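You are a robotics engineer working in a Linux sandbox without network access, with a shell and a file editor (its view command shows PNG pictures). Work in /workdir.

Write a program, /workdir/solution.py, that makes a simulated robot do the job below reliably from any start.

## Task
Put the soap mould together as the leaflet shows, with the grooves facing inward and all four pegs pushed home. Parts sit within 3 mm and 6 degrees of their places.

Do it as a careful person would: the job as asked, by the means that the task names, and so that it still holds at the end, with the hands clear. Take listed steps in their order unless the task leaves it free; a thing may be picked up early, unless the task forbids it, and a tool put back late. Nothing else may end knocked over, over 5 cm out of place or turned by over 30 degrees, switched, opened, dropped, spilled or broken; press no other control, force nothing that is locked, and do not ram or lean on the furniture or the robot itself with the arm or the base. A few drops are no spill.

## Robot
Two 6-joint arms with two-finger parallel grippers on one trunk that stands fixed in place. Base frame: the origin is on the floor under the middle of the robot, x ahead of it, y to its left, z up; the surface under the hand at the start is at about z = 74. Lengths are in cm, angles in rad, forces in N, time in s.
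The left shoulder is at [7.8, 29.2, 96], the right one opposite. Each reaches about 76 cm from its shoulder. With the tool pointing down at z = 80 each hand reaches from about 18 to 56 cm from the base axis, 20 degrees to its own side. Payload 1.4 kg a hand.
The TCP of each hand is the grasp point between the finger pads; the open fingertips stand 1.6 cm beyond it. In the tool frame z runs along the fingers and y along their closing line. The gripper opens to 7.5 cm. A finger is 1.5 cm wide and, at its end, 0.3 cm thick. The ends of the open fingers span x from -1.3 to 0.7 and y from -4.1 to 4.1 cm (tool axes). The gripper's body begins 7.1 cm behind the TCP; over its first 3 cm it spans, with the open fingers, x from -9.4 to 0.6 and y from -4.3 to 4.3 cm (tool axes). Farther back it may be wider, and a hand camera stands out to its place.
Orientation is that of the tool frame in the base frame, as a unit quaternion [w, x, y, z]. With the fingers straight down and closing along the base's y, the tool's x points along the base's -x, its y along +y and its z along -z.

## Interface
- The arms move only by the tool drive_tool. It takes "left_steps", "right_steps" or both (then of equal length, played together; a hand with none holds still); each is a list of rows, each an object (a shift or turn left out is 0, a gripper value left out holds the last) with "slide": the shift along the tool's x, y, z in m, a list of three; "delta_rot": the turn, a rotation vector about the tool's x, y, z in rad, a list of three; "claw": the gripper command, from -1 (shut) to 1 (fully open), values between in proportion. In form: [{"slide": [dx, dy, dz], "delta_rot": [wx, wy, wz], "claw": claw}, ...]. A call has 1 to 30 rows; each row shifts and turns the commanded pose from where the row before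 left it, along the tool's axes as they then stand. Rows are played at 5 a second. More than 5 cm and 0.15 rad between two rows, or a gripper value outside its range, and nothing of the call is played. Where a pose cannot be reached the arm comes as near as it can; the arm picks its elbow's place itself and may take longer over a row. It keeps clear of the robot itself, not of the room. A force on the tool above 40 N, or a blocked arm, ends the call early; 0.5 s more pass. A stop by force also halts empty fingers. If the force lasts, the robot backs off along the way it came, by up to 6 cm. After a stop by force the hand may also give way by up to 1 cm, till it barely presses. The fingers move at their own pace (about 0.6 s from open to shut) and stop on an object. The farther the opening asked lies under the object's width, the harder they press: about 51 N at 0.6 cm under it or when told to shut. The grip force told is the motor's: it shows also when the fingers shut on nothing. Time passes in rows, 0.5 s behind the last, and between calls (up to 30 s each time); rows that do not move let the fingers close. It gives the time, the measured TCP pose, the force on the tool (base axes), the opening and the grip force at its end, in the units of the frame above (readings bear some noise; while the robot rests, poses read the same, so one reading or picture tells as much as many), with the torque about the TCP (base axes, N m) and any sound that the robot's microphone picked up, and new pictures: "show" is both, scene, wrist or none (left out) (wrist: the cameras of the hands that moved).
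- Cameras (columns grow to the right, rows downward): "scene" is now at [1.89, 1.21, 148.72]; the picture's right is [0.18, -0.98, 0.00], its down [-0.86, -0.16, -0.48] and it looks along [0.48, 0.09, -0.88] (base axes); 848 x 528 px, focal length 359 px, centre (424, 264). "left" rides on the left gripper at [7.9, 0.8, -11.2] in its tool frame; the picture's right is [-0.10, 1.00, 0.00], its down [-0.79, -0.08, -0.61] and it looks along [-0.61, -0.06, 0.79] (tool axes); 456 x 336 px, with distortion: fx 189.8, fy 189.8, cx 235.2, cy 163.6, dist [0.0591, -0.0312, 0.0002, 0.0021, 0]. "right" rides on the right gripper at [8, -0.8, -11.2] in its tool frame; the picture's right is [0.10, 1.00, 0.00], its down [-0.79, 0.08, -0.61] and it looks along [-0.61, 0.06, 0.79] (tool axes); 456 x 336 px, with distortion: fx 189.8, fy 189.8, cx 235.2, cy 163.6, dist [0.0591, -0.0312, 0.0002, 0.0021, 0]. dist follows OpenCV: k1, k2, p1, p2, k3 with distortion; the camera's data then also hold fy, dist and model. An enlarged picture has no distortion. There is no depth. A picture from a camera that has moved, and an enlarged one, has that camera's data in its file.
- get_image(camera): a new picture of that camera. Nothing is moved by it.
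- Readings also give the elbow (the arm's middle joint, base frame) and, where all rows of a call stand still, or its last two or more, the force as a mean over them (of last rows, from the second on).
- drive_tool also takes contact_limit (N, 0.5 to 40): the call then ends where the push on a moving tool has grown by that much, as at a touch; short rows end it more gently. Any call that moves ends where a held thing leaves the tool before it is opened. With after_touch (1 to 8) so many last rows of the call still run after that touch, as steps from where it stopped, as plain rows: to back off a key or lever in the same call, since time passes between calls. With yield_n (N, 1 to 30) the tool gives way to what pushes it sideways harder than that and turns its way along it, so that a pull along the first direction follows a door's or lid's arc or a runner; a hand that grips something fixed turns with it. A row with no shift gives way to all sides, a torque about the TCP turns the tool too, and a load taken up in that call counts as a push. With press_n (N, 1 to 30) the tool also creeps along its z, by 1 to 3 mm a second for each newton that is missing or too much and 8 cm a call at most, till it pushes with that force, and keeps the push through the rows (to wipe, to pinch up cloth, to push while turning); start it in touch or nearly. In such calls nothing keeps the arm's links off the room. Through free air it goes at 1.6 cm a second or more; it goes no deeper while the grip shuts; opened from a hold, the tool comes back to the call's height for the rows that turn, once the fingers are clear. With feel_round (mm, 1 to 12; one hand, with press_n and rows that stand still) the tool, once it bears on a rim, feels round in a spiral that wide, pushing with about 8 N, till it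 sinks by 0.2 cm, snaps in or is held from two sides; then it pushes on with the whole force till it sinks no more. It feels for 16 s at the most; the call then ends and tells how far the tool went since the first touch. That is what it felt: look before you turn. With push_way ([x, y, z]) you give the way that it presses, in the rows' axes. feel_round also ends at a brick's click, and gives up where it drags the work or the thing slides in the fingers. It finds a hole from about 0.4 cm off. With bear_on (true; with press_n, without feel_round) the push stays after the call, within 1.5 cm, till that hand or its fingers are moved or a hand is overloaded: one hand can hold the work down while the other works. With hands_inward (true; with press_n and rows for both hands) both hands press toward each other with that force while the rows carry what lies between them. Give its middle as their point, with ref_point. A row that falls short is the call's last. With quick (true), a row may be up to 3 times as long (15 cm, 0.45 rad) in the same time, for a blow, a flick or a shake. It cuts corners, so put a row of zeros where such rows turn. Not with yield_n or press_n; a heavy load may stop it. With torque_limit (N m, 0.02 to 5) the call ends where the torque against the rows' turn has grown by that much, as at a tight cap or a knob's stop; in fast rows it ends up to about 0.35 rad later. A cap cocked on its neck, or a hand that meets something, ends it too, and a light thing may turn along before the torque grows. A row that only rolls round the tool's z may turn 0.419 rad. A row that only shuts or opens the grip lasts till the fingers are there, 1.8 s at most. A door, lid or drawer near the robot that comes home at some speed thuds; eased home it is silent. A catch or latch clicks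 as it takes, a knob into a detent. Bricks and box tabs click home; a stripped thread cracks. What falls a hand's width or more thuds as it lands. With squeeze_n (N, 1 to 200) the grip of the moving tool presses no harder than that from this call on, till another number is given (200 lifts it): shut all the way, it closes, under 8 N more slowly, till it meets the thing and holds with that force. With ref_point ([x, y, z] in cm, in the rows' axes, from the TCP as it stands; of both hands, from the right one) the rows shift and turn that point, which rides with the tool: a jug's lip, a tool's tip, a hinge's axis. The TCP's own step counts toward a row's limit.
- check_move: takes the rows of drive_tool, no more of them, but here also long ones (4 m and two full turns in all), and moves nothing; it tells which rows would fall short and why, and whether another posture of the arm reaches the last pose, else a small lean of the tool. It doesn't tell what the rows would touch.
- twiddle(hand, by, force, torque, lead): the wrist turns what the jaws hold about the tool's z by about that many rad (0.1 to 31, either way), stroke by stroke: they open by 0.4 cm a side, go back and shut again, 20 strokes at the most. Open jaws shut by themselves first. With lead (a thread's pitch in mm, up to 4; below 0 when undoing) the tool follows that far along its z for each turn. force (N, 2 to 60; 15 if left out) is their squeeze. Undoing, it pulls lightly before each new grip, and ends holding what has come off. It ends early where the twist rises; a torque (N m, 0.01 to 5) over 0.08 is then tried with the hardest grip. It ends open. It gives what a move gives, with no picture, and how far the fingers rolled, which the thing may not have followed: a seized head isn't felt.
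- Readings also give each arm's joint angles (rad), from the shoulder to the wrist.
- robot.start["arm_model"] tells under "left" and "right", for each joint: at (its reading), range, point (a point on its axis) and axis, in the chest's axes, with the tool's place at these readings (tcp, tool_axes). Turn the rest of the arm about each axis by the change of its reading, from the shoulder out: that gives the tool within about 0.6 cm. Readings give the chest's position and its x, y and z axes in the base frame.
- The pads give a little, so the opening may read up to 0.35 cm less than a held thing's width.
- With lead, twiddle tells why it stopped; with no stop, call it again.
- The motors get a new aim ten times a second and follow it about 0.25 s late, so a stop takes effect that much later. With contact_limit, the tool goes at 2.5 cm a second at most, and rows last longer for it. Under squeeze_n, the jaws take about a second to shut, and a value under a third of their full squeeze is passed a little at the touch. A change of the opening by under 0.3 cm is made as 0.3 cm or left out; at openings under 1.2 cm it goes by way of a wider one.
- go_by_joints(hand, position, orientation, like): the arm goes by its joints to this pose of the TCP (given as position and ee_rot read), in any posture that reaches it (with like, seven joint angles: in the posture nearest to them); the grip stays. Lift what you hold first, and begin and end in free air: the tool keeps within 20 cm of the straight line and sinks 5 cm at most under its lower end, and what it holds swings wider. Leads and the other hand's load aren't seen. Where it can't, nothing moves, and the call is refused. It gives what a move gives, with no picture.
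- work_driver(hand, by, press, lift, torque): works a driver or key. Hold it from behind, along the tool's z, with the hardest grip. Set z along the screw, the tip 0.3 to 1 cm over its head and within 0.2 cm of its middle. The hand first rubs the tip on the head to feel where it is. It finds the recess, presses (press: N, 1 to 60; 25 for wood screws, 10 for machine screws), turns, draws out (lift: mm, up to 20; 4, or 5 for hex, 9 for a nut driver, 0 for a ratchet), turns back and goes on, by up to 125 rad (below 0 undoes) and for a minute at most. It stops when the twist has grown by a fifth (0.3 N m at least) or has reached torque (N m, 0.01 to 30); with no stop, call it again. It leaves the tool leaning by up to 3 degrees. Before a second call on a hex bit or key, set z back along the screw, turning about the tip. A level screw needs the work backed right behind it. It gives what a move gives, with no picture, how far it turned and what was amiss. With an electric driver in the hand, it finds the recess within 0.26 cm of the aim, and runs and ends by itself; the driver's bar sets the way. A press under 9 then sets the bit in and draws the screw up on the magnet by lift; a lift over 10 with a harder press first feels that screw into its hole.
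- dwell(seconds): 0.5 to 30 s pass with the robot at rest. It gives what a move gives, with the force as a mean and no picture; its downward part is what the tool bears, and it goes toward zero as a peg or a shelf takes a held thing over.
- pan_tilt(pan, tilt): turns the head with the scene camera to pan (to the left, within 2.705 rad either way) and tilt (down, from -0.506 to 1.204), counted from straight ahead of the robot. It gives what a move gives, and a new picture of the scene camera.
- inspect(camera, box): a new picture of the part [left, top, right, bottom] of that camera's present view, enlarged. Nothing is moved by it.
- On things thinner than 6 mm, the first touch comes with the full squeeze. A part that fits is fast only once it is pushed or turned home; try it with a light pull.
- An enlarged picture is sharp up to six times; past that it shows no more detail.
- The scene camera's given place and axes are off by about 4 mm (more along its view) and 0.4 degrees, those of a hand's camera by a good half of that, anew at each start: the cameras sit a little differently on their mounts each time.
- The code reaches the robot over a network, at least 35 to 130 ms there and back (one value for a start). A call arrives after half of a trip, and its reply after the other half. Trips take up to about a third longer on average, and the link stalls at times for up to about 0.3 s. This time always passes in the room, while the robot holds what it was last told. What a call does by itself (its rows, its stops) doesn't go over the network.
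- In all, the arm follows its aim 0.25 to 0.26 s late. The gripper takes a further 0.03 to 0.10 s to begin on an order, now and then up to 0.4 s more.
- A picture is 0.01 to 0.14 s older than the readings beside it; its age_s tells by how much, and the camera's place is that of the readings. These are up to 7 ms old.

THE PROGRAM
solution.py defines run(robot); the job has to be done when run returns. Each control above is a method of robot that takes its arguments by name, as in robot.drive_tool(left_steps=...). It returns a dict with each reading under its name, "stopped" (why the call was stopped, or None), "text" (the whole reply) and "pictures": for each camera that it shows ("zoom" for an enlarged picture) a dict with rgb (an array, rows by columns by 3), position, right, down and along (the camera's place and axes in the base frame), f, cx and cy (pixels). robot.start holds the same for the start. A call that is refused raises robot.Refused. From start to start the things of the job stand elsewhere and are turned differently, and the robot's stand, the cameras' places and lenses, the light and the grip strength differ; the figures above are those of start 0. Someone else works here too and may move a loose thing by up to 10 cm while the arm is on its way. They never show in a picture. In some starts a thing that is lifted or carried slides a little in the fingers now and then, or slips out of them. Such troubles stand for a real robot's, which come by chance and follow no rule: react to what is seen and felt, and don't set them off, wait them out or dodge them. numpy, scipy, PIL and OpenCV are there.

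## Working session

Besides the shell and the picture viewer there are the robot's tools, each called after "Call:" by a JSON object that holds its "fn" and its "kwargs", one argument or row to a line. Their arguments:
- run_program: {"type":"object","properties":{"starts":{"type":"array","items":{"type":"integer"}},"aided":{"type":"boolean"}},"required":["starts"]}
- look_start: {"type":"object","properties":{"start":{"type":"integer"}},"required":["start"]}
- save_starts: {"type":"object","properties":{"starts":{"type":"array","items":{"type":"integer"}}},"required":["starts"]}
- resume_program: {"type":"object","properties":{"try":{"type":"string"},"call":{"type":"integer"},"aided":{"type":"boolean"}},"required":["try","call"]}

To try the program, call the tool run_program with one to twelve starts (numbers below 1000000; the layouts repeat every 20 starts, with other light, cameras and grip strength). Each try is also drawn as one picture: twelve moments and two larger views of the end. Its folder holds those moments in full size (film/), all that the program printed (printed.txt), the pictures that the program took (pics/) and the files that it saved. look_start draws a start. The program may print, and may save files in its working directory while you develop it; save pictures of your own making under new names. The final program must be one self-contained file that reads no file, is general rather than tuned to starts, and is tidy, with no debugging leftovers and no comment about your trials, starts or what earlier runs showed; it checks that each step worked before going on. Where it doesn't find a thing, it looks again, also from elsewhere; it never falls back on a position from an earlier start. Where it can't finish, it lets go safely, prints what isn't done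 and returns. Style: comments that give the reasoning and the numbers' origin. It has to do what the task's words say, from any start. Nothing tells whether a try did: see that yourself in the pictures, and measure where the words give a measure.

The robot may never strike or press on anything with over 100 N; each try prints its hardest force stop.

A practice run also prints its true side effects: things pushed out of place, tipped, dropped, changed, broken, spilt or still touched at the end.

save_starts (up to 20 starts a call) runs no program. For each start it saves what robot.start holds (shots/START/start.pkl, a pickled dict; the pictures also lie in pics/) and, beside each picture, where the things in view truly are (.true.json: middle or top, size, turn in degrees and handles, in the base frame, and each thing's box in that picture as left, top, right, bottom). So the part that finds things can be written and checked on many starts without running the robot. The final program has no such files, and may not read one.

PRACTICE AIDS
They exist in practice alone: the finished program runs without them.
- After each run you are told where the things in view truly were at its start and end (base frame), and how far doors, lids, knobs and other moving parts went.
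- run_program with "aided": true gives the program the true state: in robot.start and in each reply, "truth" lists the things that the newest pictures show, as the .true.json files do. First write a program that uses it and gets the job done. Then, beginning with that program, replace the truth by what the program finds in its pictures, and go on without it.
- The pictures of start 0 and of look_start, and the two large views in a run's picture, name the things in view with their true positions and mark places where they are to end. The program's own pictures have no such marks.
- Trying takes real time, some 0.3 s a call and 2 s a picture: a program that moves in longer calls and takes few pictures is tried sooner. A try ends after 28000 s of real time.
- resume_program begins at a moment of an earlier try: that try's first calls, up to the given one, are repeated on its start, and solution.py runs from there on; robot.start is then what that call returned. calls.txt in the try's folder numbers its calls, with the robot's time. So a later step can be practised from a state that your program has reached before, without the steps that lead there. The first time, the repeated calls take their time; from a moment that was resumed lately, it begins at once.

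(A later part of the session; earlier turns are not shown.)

```bash
cd /workdir && wc -l src/*.py && cat src/i_hands.py
```

```text
   169 src/a_geom.py
   171 src/b_shape.py
   104 src/c_parts.py
   262 src/d_fit.py
    93 src/e_survey.py
   172 src/f_arm.py
   434 src/g_world.py
   397 src/h_plan.py
   411 src/i_hands.py
   225 src/j_job.py
  2438 total
# ---------------------------------------------------------------------------
# Handling: travelling, taking a part, and bringing it into a seat by sight.
# ---------------------------------------------------------------------------

class Handling:
    TRIES = 14, 6               # at getting a part past the rim of its seat, and at getting it on inside

    def __init__(self, world):
        self.world, self.parked, self.wary = world, set(), True

    # -- travelling ---------------------------------------------------------

    @staticmethod
    def outline(arm):
        """Corners of the hand and its load, in the hand's frame."""
        nodes = [arm.hand] + arm.fingers + [arm.load] * (arm.load is not None)
        return np.vstack([apply(inv(arm.hand.pose) @ node.pose, node.shape.vertices) for node in nodes])

    @staticmethod
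    def raised(arm, T, rise):
        """The joints for T lifted straight up by so much, or as far as the arm reaches."""
        rises = np.linspace(max(rise, 0), 0, 25)
        joints = arm.model.joints_for(shifted(np.tile(T, (len(rises), 1, 1)), np.outer(rises, UP)))
        margin = joint_margin(joints, least_bend=0.12)
        return joints[(margin >= min(0.02, margin.max())).argmax()]

    def travel(self, arm, goal, opening=None):
        """Go up and swing over everything on the table, to stop above the goal."""
        if joint_margin(self.raised(arm, goal, 12), least_bend=0.12) < -0.02:
            raise Trouble(f"a pose is out of the {arm.side} arm's reach")
        for other in self.world.arms:
            if other is not arm:
                self.park(other)
        self._swing(arm, goal, opening)

    def park(self, arm):
        if arm not in self.parked:
            self._swing(arm, arm.model.pose_at(arm.resting), None)
            self.parked.add(arm)

    def _swing(self, arm, goal, opening):
        self.parked.discard(arm)
        outline, world = self.outline(arm), self.world
        first, last = (np.clip(self.raised(arm, T, SAFE_Z - apply(T, outline)[:, 2].min()), JOINT_LOW, JOINT_HIGH)
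                       for T in (arm.hand.pose, goal))

        def between(share, lift, fold):
            # Turning the shoulder lifts the hand even at full stretch; bending the elbow draws it in.
            q = first + (last - first) * share + np.array([0, -lift, 0, 0, 0, 0]) \
                + fold * np.sin(np.pi * share) * np.array([0, -0.55, 1, -0.45, 0, 0])
            return np.clip(q, JOINT_LOW + 0.01, JOINT_HIGH - 0.01)

        def clear(lift, fold):
            points = np.array([apply(arm.model.pose_at(between(share, lift, fold)), outline)
                               for share in np.linspace(0, 1, 13)])
            low = points[2:-2][points[2:-2, :, 2] < TABLE_Z + 30]
            return points[..., 2].min() > SAFE_Z - 0.4, world.charted(world.from_other, low).min(initial=9) > 0

        for fold in (0, 0.35, 0.7):
            lift = next((lift for lift in np.arange(0, 0.4, 0.025) if clear(lift, fold)[0]), 0.4)
            if clear(lift, fold)[1]:
                break
        poses = arm.straight(arm.aim, tool_pose(arm.side, first), 2.5)
        if lift:
            poses += arm.swung(first, between(0, lift, fold))
        poses += arm.spaced(lambda share: tool_pose(arm.side, between(share, lift, fold)))
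        if lift:
            poses += arm.swung(between(1, lift, fold), last)
        self.check(arm, arm.play(poses, opening))
        self.check_free(arm)

    @staticmethod
    def check(arm, stopped):
        if arm.lost_load:
            raise Trouble(f"the {arm.load.name} is no longer in the {arm.side} hand")
        if stopped:
            raise Trouble(f"the {arm.side} arm stopped: {stopped}")

    @staticmethod
    def check_free(arm):
        """A free hand comes to rest within about 4 mm of its command."""
        distance, angle = apart(arm.aim, arm.reading)
        if distance > 1.0 or angle > 3 * DEG:
            # The robot cuts a command short, without saying so, where the arm would meet its body.
            arm.start_afresh()
            raise Trouble(f"something holds the {arm.side} hand back")

    def go(self, arm, *goals, row_cm=1.5):
        """A straight move through free air."""
        short = apart(arm.hand.pose, goals[-1])[0] < 1
        self.check(arm, arm.move(*goals, row_cm=row_cm))
        self.check_free(arm)
        if short:
            arm.learn_sag()

    # -- looking ------------------------------------------------------------

    def look(self, arm, middle, doubts, close_ups=(), head_f=1300, starts=10, pressing=False):
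        """Measure the hand, and the frames in doubts, with the hand's camera and the head's. A hand that is pressing
        on something bends away from its readings."""
        world = self.world
        views = [world.hand_view(arm)]
        views += [world.hand_view(arm, point, 2.2) for point in close_ups
                  if views[0].shows(views[0].pixels(point)[0], -15)]
        views.append(world.head_view(middle, head_f))
        near = [thing for thing in world.things() if thing.shape.gap(apply(inv(thing.pose), [middle]))[0] < 18]
        far, fits = bool(arm.unseen > 15), []
        for more, starts in [(0, 40 if far else starts), (0.2, 60)] + [(1.0, 120)] * far:
            # A right match has a support of 0.2 to 0.6 in the hand's view, a match with the wrong edges about 0.1.
            doubt = arm.doubt() + (more + 0.08 * pressing) * doubt_of(1, 2.5)
            fits.append(Fit(views, near or [world.base], world.bodies(), {arm.hand: doubt, **doubts},
                            starts, rounds=4, load=arm.load))
            fits[-1].undo()
            if fits[-1].support(view=0)[0] > (0.3 if far else 0.17):
                break
            log("weak", *fits[-1].support(view=0))
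        fit = max(fits, key=lambda fit: fit.support(view=0)[0] - 0.02 * fits.index(fit))
        # Someone may have moved a thing. Right after a survey only those that are measured are held to this.
        for thing in world.loose():
            support, count = fit.support(*world.group(thing))
            if count > 40 and support < (0.2 if thing in doubts else 0.12 * self.wary):
                log("missing", thing.name, support, count, fit)
                thing.found = not thing.fallen
                raise Trouble(f"the {thing.name} is not where it was")
        support, count = fit.support(view=0)
        if count > 40 and support < 0.15:
            log("lost", support, count, fit)
            raise Trouble(f"the {arm.side} hand's camera does not show what it should")
        fit.redo()
        arm.seen()
        return fit

    def look_at(self, arm, thing, share=0.4):
        """Measure the hand against a thing that is not held; share is 1 if that has not been seen for a while."""
        root = thing.chain()[-1]
        if self.world.holder(thing):
            doubts = {thing: share * doubt_of(0.3, 1.5)}
        else:
            doubts = {root: share * root.doubt(0.3, 1.2), **self.world.play_in(root, share)}
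        doubts.setdefault(thing, doubt_of([0.1, 0.06, 0.06], [1.5, 0.5, 0.4]))
        return self.look(arm, apply(thing.pose, thing.shape.bounds.mean(0)), doubts)

    def look_at_load(self, arm, seat, slid=0.1, swung=0.3, pressing=False):
        """Measure the load against the seat. Since the last look it may have slid along the fingers (cm) and swung
        between the pads (degrees); held by a round piece, it swings more easily."""
        part, before = arm.load, arm.grasp.local
        swing = swung + 1.5 * (part.kind == "peg")
        doubts = {arm.grasp: doubt_of([0.03 + 0.1 * slid + 0.01 * swung, 0.03, slid], [0.4, swing, 0.3])}
        if arm.grip.rough:
            doubts = {arm.grasp: doubt_of(slid, 1 + 10 * slid)}
        if seat.parent is not None:
            doubts.update({seat.parent: flat_doubt(0.12, 0.4), **self.world.play_in(seat.parent, min(3 * slid, 1))})
        for holder in seat.holders:
            holder.part.pose = holder.nominal
            doubts[holder.part] = doubt_of([0.07, 0.07, 0.001], [0.3, 0.01, 0.2])
        reach = 0.9 * part.shape.bounds[1, 0]
        ends = [apply(part.pose, [s * reach, 0, 1]) for s in (BOTH if reach > 1 else [0])]
        fit = self.look(arm, apply(part.pose, [0, 0, 1]), doubts, ends, head_f=60000 / (2 * reach + 14),
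                        starts=40 if swung > 1 else 10, pressing=pressing)
        support, count = fit.support(part)
        if support < 0.2 * part.plainness and count > 10 and (not pressing or seat.short_by(part) > seat.depth - 0.5):
            # A wide search finds some match anywhere, so it is believed only if that is plainly the better one.
            wide = Fit(fit.views, [part], self.world.bodies(), {arm.grasp: doubt_of([0.5, 0.05, 0.8], [1, 10, 1])}, 80, 4)
            log("wide", support, *wide.support(), own_step(before, arm.grasp.local), wide)
            if wide.support()[0] < max(1.7 * support, 0.25 * part.plainness):
                wide.undo()
        arm.grip.pose = inv(part.pose) @ arm.hand.pose

    def get_acquainted(self, arm):
        """First look over the base: how far off the readings are, and where the camera truly sits on the hand."""
        world, root = self.world, ARM_ROOT[arm.side]
        toward = world.base.pose[:3, 3] + [0, arm.sign * 12, 0] - root
        out = unit(toward * [1, 1, 0])
        place = root * [1, 1, 0] + out * min(toward @ out, 42) + UP * TABLE_Z
        for opening in (FULL_OPENING, 4.0, 6.0):
            self.travel(arm, pose(place, downward(np.arctan2(-out[1], -out[0]), 10 * DEG)), opening)
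            self.look(arm, place, {})
            seen_at = arm.camera.pose
            view = world.hand_view(arm, arm.hand.pose[:3, 3], 2.2)
            arm.camera.local = arm.mount
            fit = Fit([view], arm.fingers, world.bodies(), {arm.camera: doubt_of(0.25, 0.15)}, starts=40, rounds=4)
            log("mount", own_step(arm.mount, arm.camera.local), *fit.support(), fit)
            arm.hand.pose = seen_at @ inv(arm.camera.local)
            arm.model.learn(arm.joints, arm.hand.pose, 1.0)
            if fit.support()[0] > 0.33:
                break
        arm.acquainted = True

    def look_round(self):
        """Look for lost things with the hands' cameras, which see behind what hides them from the head."""
        world = self.world
        for arm, heading in itertools.product(world.arms, (-45, -10, 25)):
            if arm.load is None and arm.acquainted and not all(thing.found for thing in world.loose()):
                out = rot_z(arm.sign * heading * DEG)[:, 0]
                place = ARM_ROOT[arm.side] * [1, 1, 0] + out * 44 + UP * (TABLE_Z + 22)
                self.travel(arm, pose(place, downward(np.arctan2(-out[1], -out[0]), 35 * DEG)), FULL_OPENING)
                view = self.look(arm, place * [1, 1, 0] + UP * TABLE_Z, {}).views[0]
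                world.search_all(TableMap([view]))

    # -- taking -------------------------------------------------------------

    def come_down(self, arm, thing, goal, opening):
        """Bring the empty hand over a thing and then down to the pose goal(), which follows that thing."""
        if self.world.holder(thing):
            self._swing(arm, backed_off(goal(), Handover.WAIT), opening)
        else:
            self.travel(arm, backed_off(goal()), opening)
        self.look_at(arm, thing, 1.0)
        for _ in range(3):
            self.go(arm, backed_off(goal()), row_cm=2.5)
            self.look_at(arm, thing)
            distance, angle = apart(backed_off(goal()), arm.hand.pose)
            if distance < 0.6 and angle < 2 * DEG:
                break
        for _ in range(3):
            self.go(arm, goal(), row_cm=1.0)
            self.look_at(arm, thing)
            distance, angle = apart(goal(), arm.hand.pose)
            if distance < 0.25 and angle < 1 * DEG:
                break

    def seize(self, hop):
        arm, part, grip = hop.arm, hop.part, hop.grip

        def on(frame):
            return frame.pose @ pose(R=rot_z(hop.start)) @ grip.pose

        def goal():
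            # A part that leans in its stand is set upright by the closing fingers.
            upright = on(part.seat if part.parent in self.world.stands else part)
            return upright @ pose(own_step(upright, on(part))[:3] * [1, 0, 1])

        self.come_down(arm, part, goal, grip.opening)
        off = own_step(on(part), arm.hand.pose)
        arm.set_opening(0)
        if abs(arm.gap - grip.width + 0.1) > 0.35:
            gap = arm.gap
            if gap < grip.width / 2 and not self.world.holder(part):
                self.world.lose(part)
            arm.set_opening(grip.opening)
            self.go(arm, backed_off(arm.hand.pose), row_cm=1.0)
            raise Trouble(f"the fingers closed to {gap:.1f} cm on the {part.name}")
        if part.seat is not None:
            part.seat.release()
        # The pads centre the part and turn it parallel to themselves.
        arm.load, arm.grip = part, copy.copy(grip)
        arm.grip.pose = grip.pose @ pose(off[:3] * [1, 0, 1], rot_y(off[4]))
        arm.grasp.local = pose(grip.pad)
        part.ride_on(arm.grasp)
        part.pose = arm.hand.pose @ inv(arm.grip.pose)

    def take(self, hop):
        seat = hop.part.seat
        self.seize(hop)
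        way, depth = (UP, 0.0) if seat is None else (seat.pose[:3, :3] @ seat.way, seat.depth)
        self.go(hop.arm, shifted(hop.arm.hand.pose, way * (depth + 0.8)), row_cm=0.8)

    def hand_over(self, plan):
        """Pick up a lying part, if it is not yet held, and pass it upright to the other hand."""
        giver, part = plan.give.arm, plan.part
        if giver.load is None:
            self.take(plan.give)
        air = Seat("the air", part.kind, None, plan.place)
        self.travel(giver, plan.place @ giver.grip.pose)
        self.look_at_load(giver, air, 0.35, 2.0)
        self.go(giver, plan.place @ giver.grip.pose)
        try:
            self.seize(plan.take)
        except Trouble:
            plan.take.arm.move(backed_off(plan.take.arm.hand.pose, plan.WAIT))
            self.park(plan.take.arm)
            raise
        giver.load = None
        giver.set_opening(giver.grip.opening + 0.8)
        self.go(giver, backed_off(giver.hand.pose, plan.WAIT))
        self.park(giver)

    def pull(self, pull):
        """Draw a thing nearer. Returns whether it is found about where it should have slid to."""
        arm, thing, distance = pull.arm, pull.thing, pull.distance
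        self.come_down(arm, thing, lambda: pull.hand(-pull.BEHIND), pull.opening)
        touch, command, drawn = pull.hand(), pull.hand(-pull.BEHIND), -pull.BEHIND
        while drawn < distance - 0.4:
            # The wrist gives way, which lifts the fingertips; each step makes up for that.
            off = step_between(touch, arm.hand.pose)[:3]
            command = shifted(command, pull.way * min(distance - drawn, 1.2) - UP * 0.7 * off[2])
            self.check(arm, arm.move(command, row_cm=0.6))
            drawn = step_between(touch, arm.hand.pose)[:3] @ pull.way
            log("pulled", drawn, off[2], arm.force)
            if apart(command, arm.hand.pose)[0] > 6:
                break
        free = pull.hand(drawn - pull.BEHIND)
        thing.pose = pull.outcome(max(drawn, 0))
        self.go(arm, shifted(free, UP * 0.3), backed_off(free))
        views = [self.world.head_view(thing.pose[:3, 3], 1100)]
        thing.found = self.world.fit_alone(thing, views, 1.0, 5, starts=60)[0] > self.world.BORNE_OUT
        return thing.found

    # -- placing ------------------------------------------------------------

    @staticmethod
    def hand_at(hop, out, aside=(0, 0, 0)):
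        """The hand's pose with its load that far short of home."""
        seat, place = hop.seat, pose(hop.seat.way * out + aside)
        if seat.sideways and out < 0:
            # A push from the side bends the wrist, 28 cm up. Bending it the other way keeps the board upright.
            place = pose(UP * 28 + aside, rot_x(-out / 28)) @ pose(UP * -28)
        return seat.pose @ place @ pose(R=rot_z(hop.turn)) @ hop.arm.grip.pose

    def put(self, hop):
        """Bring the load into the hop's seat and let go. Returns whether it is right home."""
        arm, seat, entry = hop.arm, hop.seat, hop.seat.depth + 0.3
        self.travel(arm, self.hand_at(hop, 0, seat.approach))
        self.look_at_load(arm, seat, 0.35, 1.0)
        low = self.hand_at(hop, 0, seat.approach)
        self.go(arm, arm.model.pose_at(self.raised(arm, low, arm.hand.pose[2, 3] - low[2, 3] - 1.5)), low, row_cm=2.0)
        self.look_at_load(arm, seat, 0.15)
        try:
            if seat.depth:
                self.go(arm, self.hand_at(hop, entry, UP * 0.15 * seat.sideways), row_cm=0.5)
                self.look_at_load(arm, seat)
            home = self.work_in(hop)
        except Trouble:
            if not arm.lost_load:
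                arm.move(self.hand_at(hop, entry + 0.5))
            raise
        self.let_go(arm, seat)
        return home

    def press_home(self, hop):
        """Take hold of a part that stands proud of its seat and push it in."""
        self.seize(hop)
        try:
            self.look_at_load(hop.arm, hop.seat)
            self.work_in(hop)
        finally:
            self.let_go(hop.arm, hop.seat)

    def work_in(self, hop):
        """Move the load home in stages. The fits are about as close as the arm's scatter, so a part may catch on a
        rim; it is then drawn back and tried again a little to one side. Returns whether it is right home."""
        arm, part, seat = hop.arm, hop.part, hop.seat
        # The arm yields 1 cm to 25 N from below but to 2.5 N from the side; `give` makes a firm, harmless push.
        # Stages of 1.56 times that also meet the second rim of a short divider, half way down, with that push.
        give = 1.5 if seat.sideways else 0.55
        stages = [*np.arange(seat.depth - give, 0, -1.56 * give), -0.6 * give]
        hover = UP * 0.05 * seat.sideways       # a side board slides more easily just off the base
        across = np.array([[1, 0, 0], np.cross(seat.way, [1, 0, 0]) * (0.5 if seat.sideways else 1)])
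        stage, failures = sum(out > max(seat.short_by(part), 0) for out in stages), collections.Counter()
        again = False
        while stage < len(stages):
            out, tries, at_rim = stages[stage], failures[stage], stage == 0 and seat.depth > 0
            if tries > self.TRIES[not at_rim] / (1 + (out < 0)) and seat.short_by(part) < min(seat.depth / 2, 0.9):
                # So near home the part stays put, and a fresh grip may do what this one cannot.
                return False
            if tries > self.TRIES[not at_rim]:
                raise Trouble(f"the {part.name} does not go into its seat")
            # The tries spread out like the seeds of a sunflower. Inside the seat it takes more to shift the part,
            # and one that sticks there is pushed up to twice as hard.
            radius = (0.045 if at_rim else 0.11) * np.sqrt(max(tries - 1, 0))
            aside = hover + radius * np.array([np.cos(2.4 * tries), np.sin(2.4 * tries)]) @ across
            harder = 0 if at_rim else give * min(tries / 3, 1)
            if again:
                back = min(np.inf if at_rim else seat.short_by(part) + 0.6 * give, seat.depth + 0.3)
                self.check(arm, arm.move(self.hand_at(hop, back, aside), row_cm=give))
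                if at_rim:
                    arm.learn_sag()
            self.check(arm, arm.move(self.hand_at(hop, out - harder, aside), row_cm=0.6 * give))
            # Caught at one end, a part swings between the pads under some 5 N, and the hand hardly lags.
            allowed = seat.slack if out < 0 else out + 0.6 * give
            if out < 0 or stage < 2 or seat.short_by(part) > allowed - 0.1:
                self.look_at_load(arm, seat, 0.08, 3, pressing=True)
            log("stage", out, "try", tries, "short", seat.short_by(part), own_step(self.hand_at(hop, out), arm.hand.pose), arm.force)
            again = seat.short_by(part) > allowed
            if again and seat.short_by(part) > max(seat.depth - 0.8, seat.depth / 2):
                stage = 0
            failures[stage] += again
            stage += not again
        return True

    def let_go(self, arm, seat):
        part, grip = arm.load, arm.grip
        # The push is taken off first, or the hand would spring on when the fingers open.
        self.check(arm, arm.move(shifted(arm.hand.pose, seat.pose[:3, :3] @ seat.way * -0.05)))
        arm.set_opening(grip.opening)
        arm.load, part.fallen = None, False
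        part.ride_on(None)
        if seat.parent is None:
            part.pose = pose([*part.pose[:2, 3], seat.pose[2, 3]], rot_z(yaw_of(part.pose)))
        else:
            part.pose = seat.pose
            seat.take(part)
        self.go(arm, backed_off(arm.hand.pose), row_cm=1.0)
        self.look_at(arm, part, 0.4 if seat.parent is self.world.base else 1.0)
        log("let go", part.name, own_step(seat.pose, part.pose))

    def lay_down(self, arm):
        """The last resort: lower the load on to a free stretch of the table, the way it was taken, and let go."""
        part, grip, obstacles = arm.load, arm.grip, Obstacles(self.world, [arm.load])
        turned = part.shape.vertices @ grip.attitude.T
        hovering = pose([*-turned[:, :2].mean(0), 0.6 - turned[:, 2].min()], grip.attitude)
        places = sorted((seat.pose @ hovering for seat in free_places(self.world, part)),
                        key=lambda T: -joint_margin(arm.model.joints_for(T @ grip.pose)))
        hand = next(T @ grip.pose for T in places if obstacles.room_for_part(T, part.shape) > 0.5
                    and obstacles.lets_in(T @ grip.pose, grip.opening, 0.4))
        self.travel(arm, hand)
        arm.move(hand, shifted(hand, UP * -0.6))
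        arm.set_opening(grip.opening)
        self.world.lose(part)
        arm.load = None
        self.go(arm, backed_off(arm.hand.pose))
```

```bash
cd /workdir && cat src/j_job.py
```

```text
# ---------------------------------------------------------------------------
# The job: the leaflet's steps in their order, and what to do when one fails.
# ---------------------------------------------------------------------------

class Job:
    PATIENCE = 5           # troubles put up with before the job is given up
    BASE_X = 38, 43.5       # with its middle this far ahead, both side boards are in easy reach
    AWKWARD = 12.5          # a batten's route that costs more is worth a pull

    def __init__(self, robot):
        self.robot, self.world = robot, World(robot)
        self.hands = Handling(self.world)
        self.surveyed = self.arranged = False
        self.pulls, self.presses = collections.Counter(), collections.Counter()
        self.busy_with, self.proud = None, []

    def open_seats(self):
        """The empty seats of the first step that is not finished."""
        empty = ([seat for seat in step if seat.part is None] for step in self.world.steps)
        return next((seats for seats in empty if seats), [])

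    def run(self):
        troubles = 0
        while troubles <= self.PATIENCE:
            try:
                if self.advance():
                    break
            except Exception as trouble:
                # Whatever went wrong, the way on is to look at the table afresh.
                print("Trouble:", trouble)
                log("TROUBLE", trouble, "" if isinstance(trouble, Trouble) else _tb.format_exc())
                troubles += 1
                self.surveyed = False
        self.finish()

    def wanted(self, arm):
        """Whether to go on with the arm's load: its turn has come, and the grip on it has not failed twice."""
        return any(seat.kind == arm.load.kind for seat in self.open_seats()) and arm.load.mishaps[arm, arm.grip.name] < 2

    def advance(self):
        """Do the next thing. Returns whether the mould is finished."""
        world, hands = self.world, self.hands
        log(self)
        strangers = [arm for arm in world.arms if not arm.acquainted]
        carrier = next((arm for arm in world.arms if arm.load is not None), None)
        to_press = [part for part in self.proud if self.presses[part] < 2]
        if not self.surveyed:
            self.take_stock()
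        elif strangers:
            hands.get_acquainted(strangers[0])
        elif carrier and not self.wanted(carrier):
            self.set_down(carrier)
        elif not carrier and to_press:
            self.press_home(to_press[0])
        elif not carrier and not self.arranged:
            self.arranged = not self.arrange()
        elif self.open_seats():
            seats = self.open_seats()
            self.next_hop()
            # Each step of the leaflet is checked before the next one covers it.
            self.surveyed &= any(seat.part is None for seat in seats)
            hands.wary = True
        else:
            return True
        return False

    def take_stock(self):
        """Get the hands out of the way and see where everything is."""
        world, hands = self.world, self.hands
        for arm in world.arms:
            if arm.lost_load:
                world.lose(arm.load)
                arm.load = None
            if arm.load is None and arm not in hands.parked and arm.gap < 2:
                arm.set_opening(2)
            hands.park(arm)
        if world.head is None:
            world.turn_head()
        world.survey()
        hands.wary = False
        if not world.base.found:
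            hands.look_round()
        if not world.base.found:
            raise Trouble("the base does not show")
        self.proud = world.examine()
        self.surveyed, self.arranged = True, False

    # -- bringing things within reach -----------------------------------------

    def batten_cost(self, batten):
        routes = [Planner(self.world, batten, seat, built=True).route(relays=False)
                  for seat in self.world.steps[-1] if seat.part is None]
        return min([route[0].cost for route in routes if route], default=99)

    def pull_batten(self, batten):
        """Pull a batten to where it is easier to take. Returns whether there was such a pull."""
        here, rated = batten.pose, []
        for pull in pulls_for(self.world, batten, 9) if self.pulls[batten] < 3 else []:
            # The outcome is not certain, so it is rated a centimetre early too.
            costs = []
            for place in [pull.outcome(pull.distance - early) for early in (0, 1)]:
                batten.pose = place
                costs.append(self.batten_cost(batten))
            batten.pose = here
            rated.append((np.mean(costs) + pull.pitch * 3 - pull.distance / 10 + abs(pull.roll), pull))
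        if rated:
            pull = min(rated, key=lambda found: found[0])[1]
            log("PULL", batten.name, pull.arm.side, pull.along, pull.pitch / DEG, "roll", pull.roll, pull.distance, min(r[0] for r in rated))
            self.pulls[batten] += 1
            self.surveyed = self.hands.pull(pull)
        return bool(rated)

    def arrange(self):
        """Pull the base or a batten nearer, best before the mould is in the way. Returns whether one was pulled."""
        world = self.world
        awkward = [part for part in world.of_kind("batten") if part in world.loose() and part.found and not part.fallen
                   and self.pulls[part] < 3 and self.batten_cost(part) > self.AWKWARD]
        ahead = world.base.pose[0, 3]
        bare = len(world.group(world.base)) == 1
        if bare and self.pulls[world.base] < 2 and (ahead > self.BASE_X[1] or awkward and not self.pulls):
            pull = max(pulls_for(world, world.base, min(ahead - self.BASE_X[0], 8)), default=None,
                       key=lambda pull: pull.distance - pull.pitch)
            if pull is not None:
                log("PULL base", pull.arm.side, pull.pitch / DEG, pull.distance)
                self.pulls[world.base] += 1
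                self.surveyed = self.hands.pull(pull)
                return True
        return any(self.pull_batten(batten) for batten in awkward)

    # -- mounting -------------------------------------------------------------

    @staticmethod
    @contextlib.contextmanager
    def trying(hop):
        """A grip counts against itself until it has worked, so that a failed plan is not made again and again."""
        hop.part.mishaps[hop.arm, hop.grip.name] += 1
        yield
        hop.part.mishaps[hop.arm, hop.grip.name] -= 1

    def best_route(self, parts, seats, margin):
        """The seat that is hardest to serve comes first, while the others are still free to set a part down in."""
        best = [min(filter(None, (Planner(self.world, part, seat, margin).route() for part in parts)),
                    key=lambda route: route[0].cost, default=None) for seat in seats]
        return max(filter(None, best), key=lambda route: route[0].cost, default=None)

    def next_hop(self):
        world, seats = self.world, self.open_seats()
        held = [arm.load for arm in world.arms if arm.load is not None]
        if self.busy_with is not None and self.busy_with[1].part is None and self.busy_with[0] in world.things():
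            parts, seats = [self.busy_with[0]], [self.busy_with[1]]
        else:
            parts = held or [part for part in world.of_kind(seats[0].kind)
                             if part in world.things() and part.parent is not world.base]
        route = self.best_route(parts, seats, 0.4) or self.best_route(parts, seats, 0.15)
        if route is None:
            self.busy_with = None
            if any(self.stand_up(part, seats[0]) for part in parts if part.fallen):
                return
            if held:
                return self.set_down(world.holder(held[0]))
            if seats[0].kind == "batten" and any(self.pull_batten(part) for part in parts if not part.fallen):
                return
            self.hands.look_round()
            raise Trouble(f"no {seats[0].kind} can be brought to its place")
        hop = route[0]
        log("HOP", hop.part.name, hop.arm.side, hop.grip.name, "->", hop.seat.name, hop.cost, len(route))
        self.busy_with = hop.part, route[-1].seat
        with self.trying(hop):
            if not held:
                self.hands.take(hop)
            home = self.hands.put(hop)
        if not home and hop.seat.parent is world.base:
            self.press_home(hop.part)

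    def stand_up(self, part, seat):
        """Get a part that has fallen over into a hand, upright. Returns whether there was a way."""
        plans = (Handover(self.world, part, seat, margin) for margin in (0.3, 0.1, -0.1))
        plan = next((plan for plan in plans if plan.plan()), None)
        if plan is not None:
            log("HANDOVER", part.name, plan.margin, plan.give.arm.side, plan.give.grip.name, "->", plan.take.grip.name, plan.take.start / DEG, plan.take.cost, plan.place[:3, 3], yaw_of(plan.place) / DEG, tilt_of(plan.place) / DEG)
            with self.trying(plan.give), self.trying(plan.take):
                self.hands.hand_over(plan)
            part.fallen = False
        return plan is not None

    def press_home(self, part):
        route = Planner(self.world, part, part.seat).route(relays=False)
        self.presses[part] += 1
        log("PRESS", part.name, len(route))
        if route:
            self.surveyed = False
            self.hands.press_home(route[0]._replace(turn=route[0].start))

    # -- ending ---------------------------------------------------------------

    def set_down(self, arm):
        """Stand the arm's load somewhere safe, or else lay it on the bare table."""
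        part = arm.load
        seats = [seat for seat in spare_seats(self.world, part) if seat.parent is not self.world.base]
        routes = (Planner(self.world, part, seat).route(relays=False) for seat in seats * (not arm.grip.flat))
        route = min(itertools.islice(filter(None, routes), 10), key=lambda route: route[0].cost, default=None)
        log("SET DOWN", part.name, route and route[0].seat.name)
        self.surveyed = False
        if route and part.mishaps[arm, arm.grip.name] < 4:
            part.mishaps[arm, arm.grip.name] += 1
            self.hands.put(route[0])
        else:
            self.hands.lay_down(arm)

    def finish(self):
        """Let go, get the hands clear and say what is left undone."""
        for arm in self.world.arms:
            for step in (self.set_down, self.hands.lay_down):
                    if arm.load is not None and not arm.lost_load:
                        step(arm)
                self.hands.park(arm)
        undone = [seat.name for seat in sum(self.world.steps, []) if seat.part is None or seat.part in self.proud]
        if undone or not self.surveyed:
            print("Not done:", ", ".join(undone) or "the last check of the mould")


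def run(robot):
    Job(robot).run()
```

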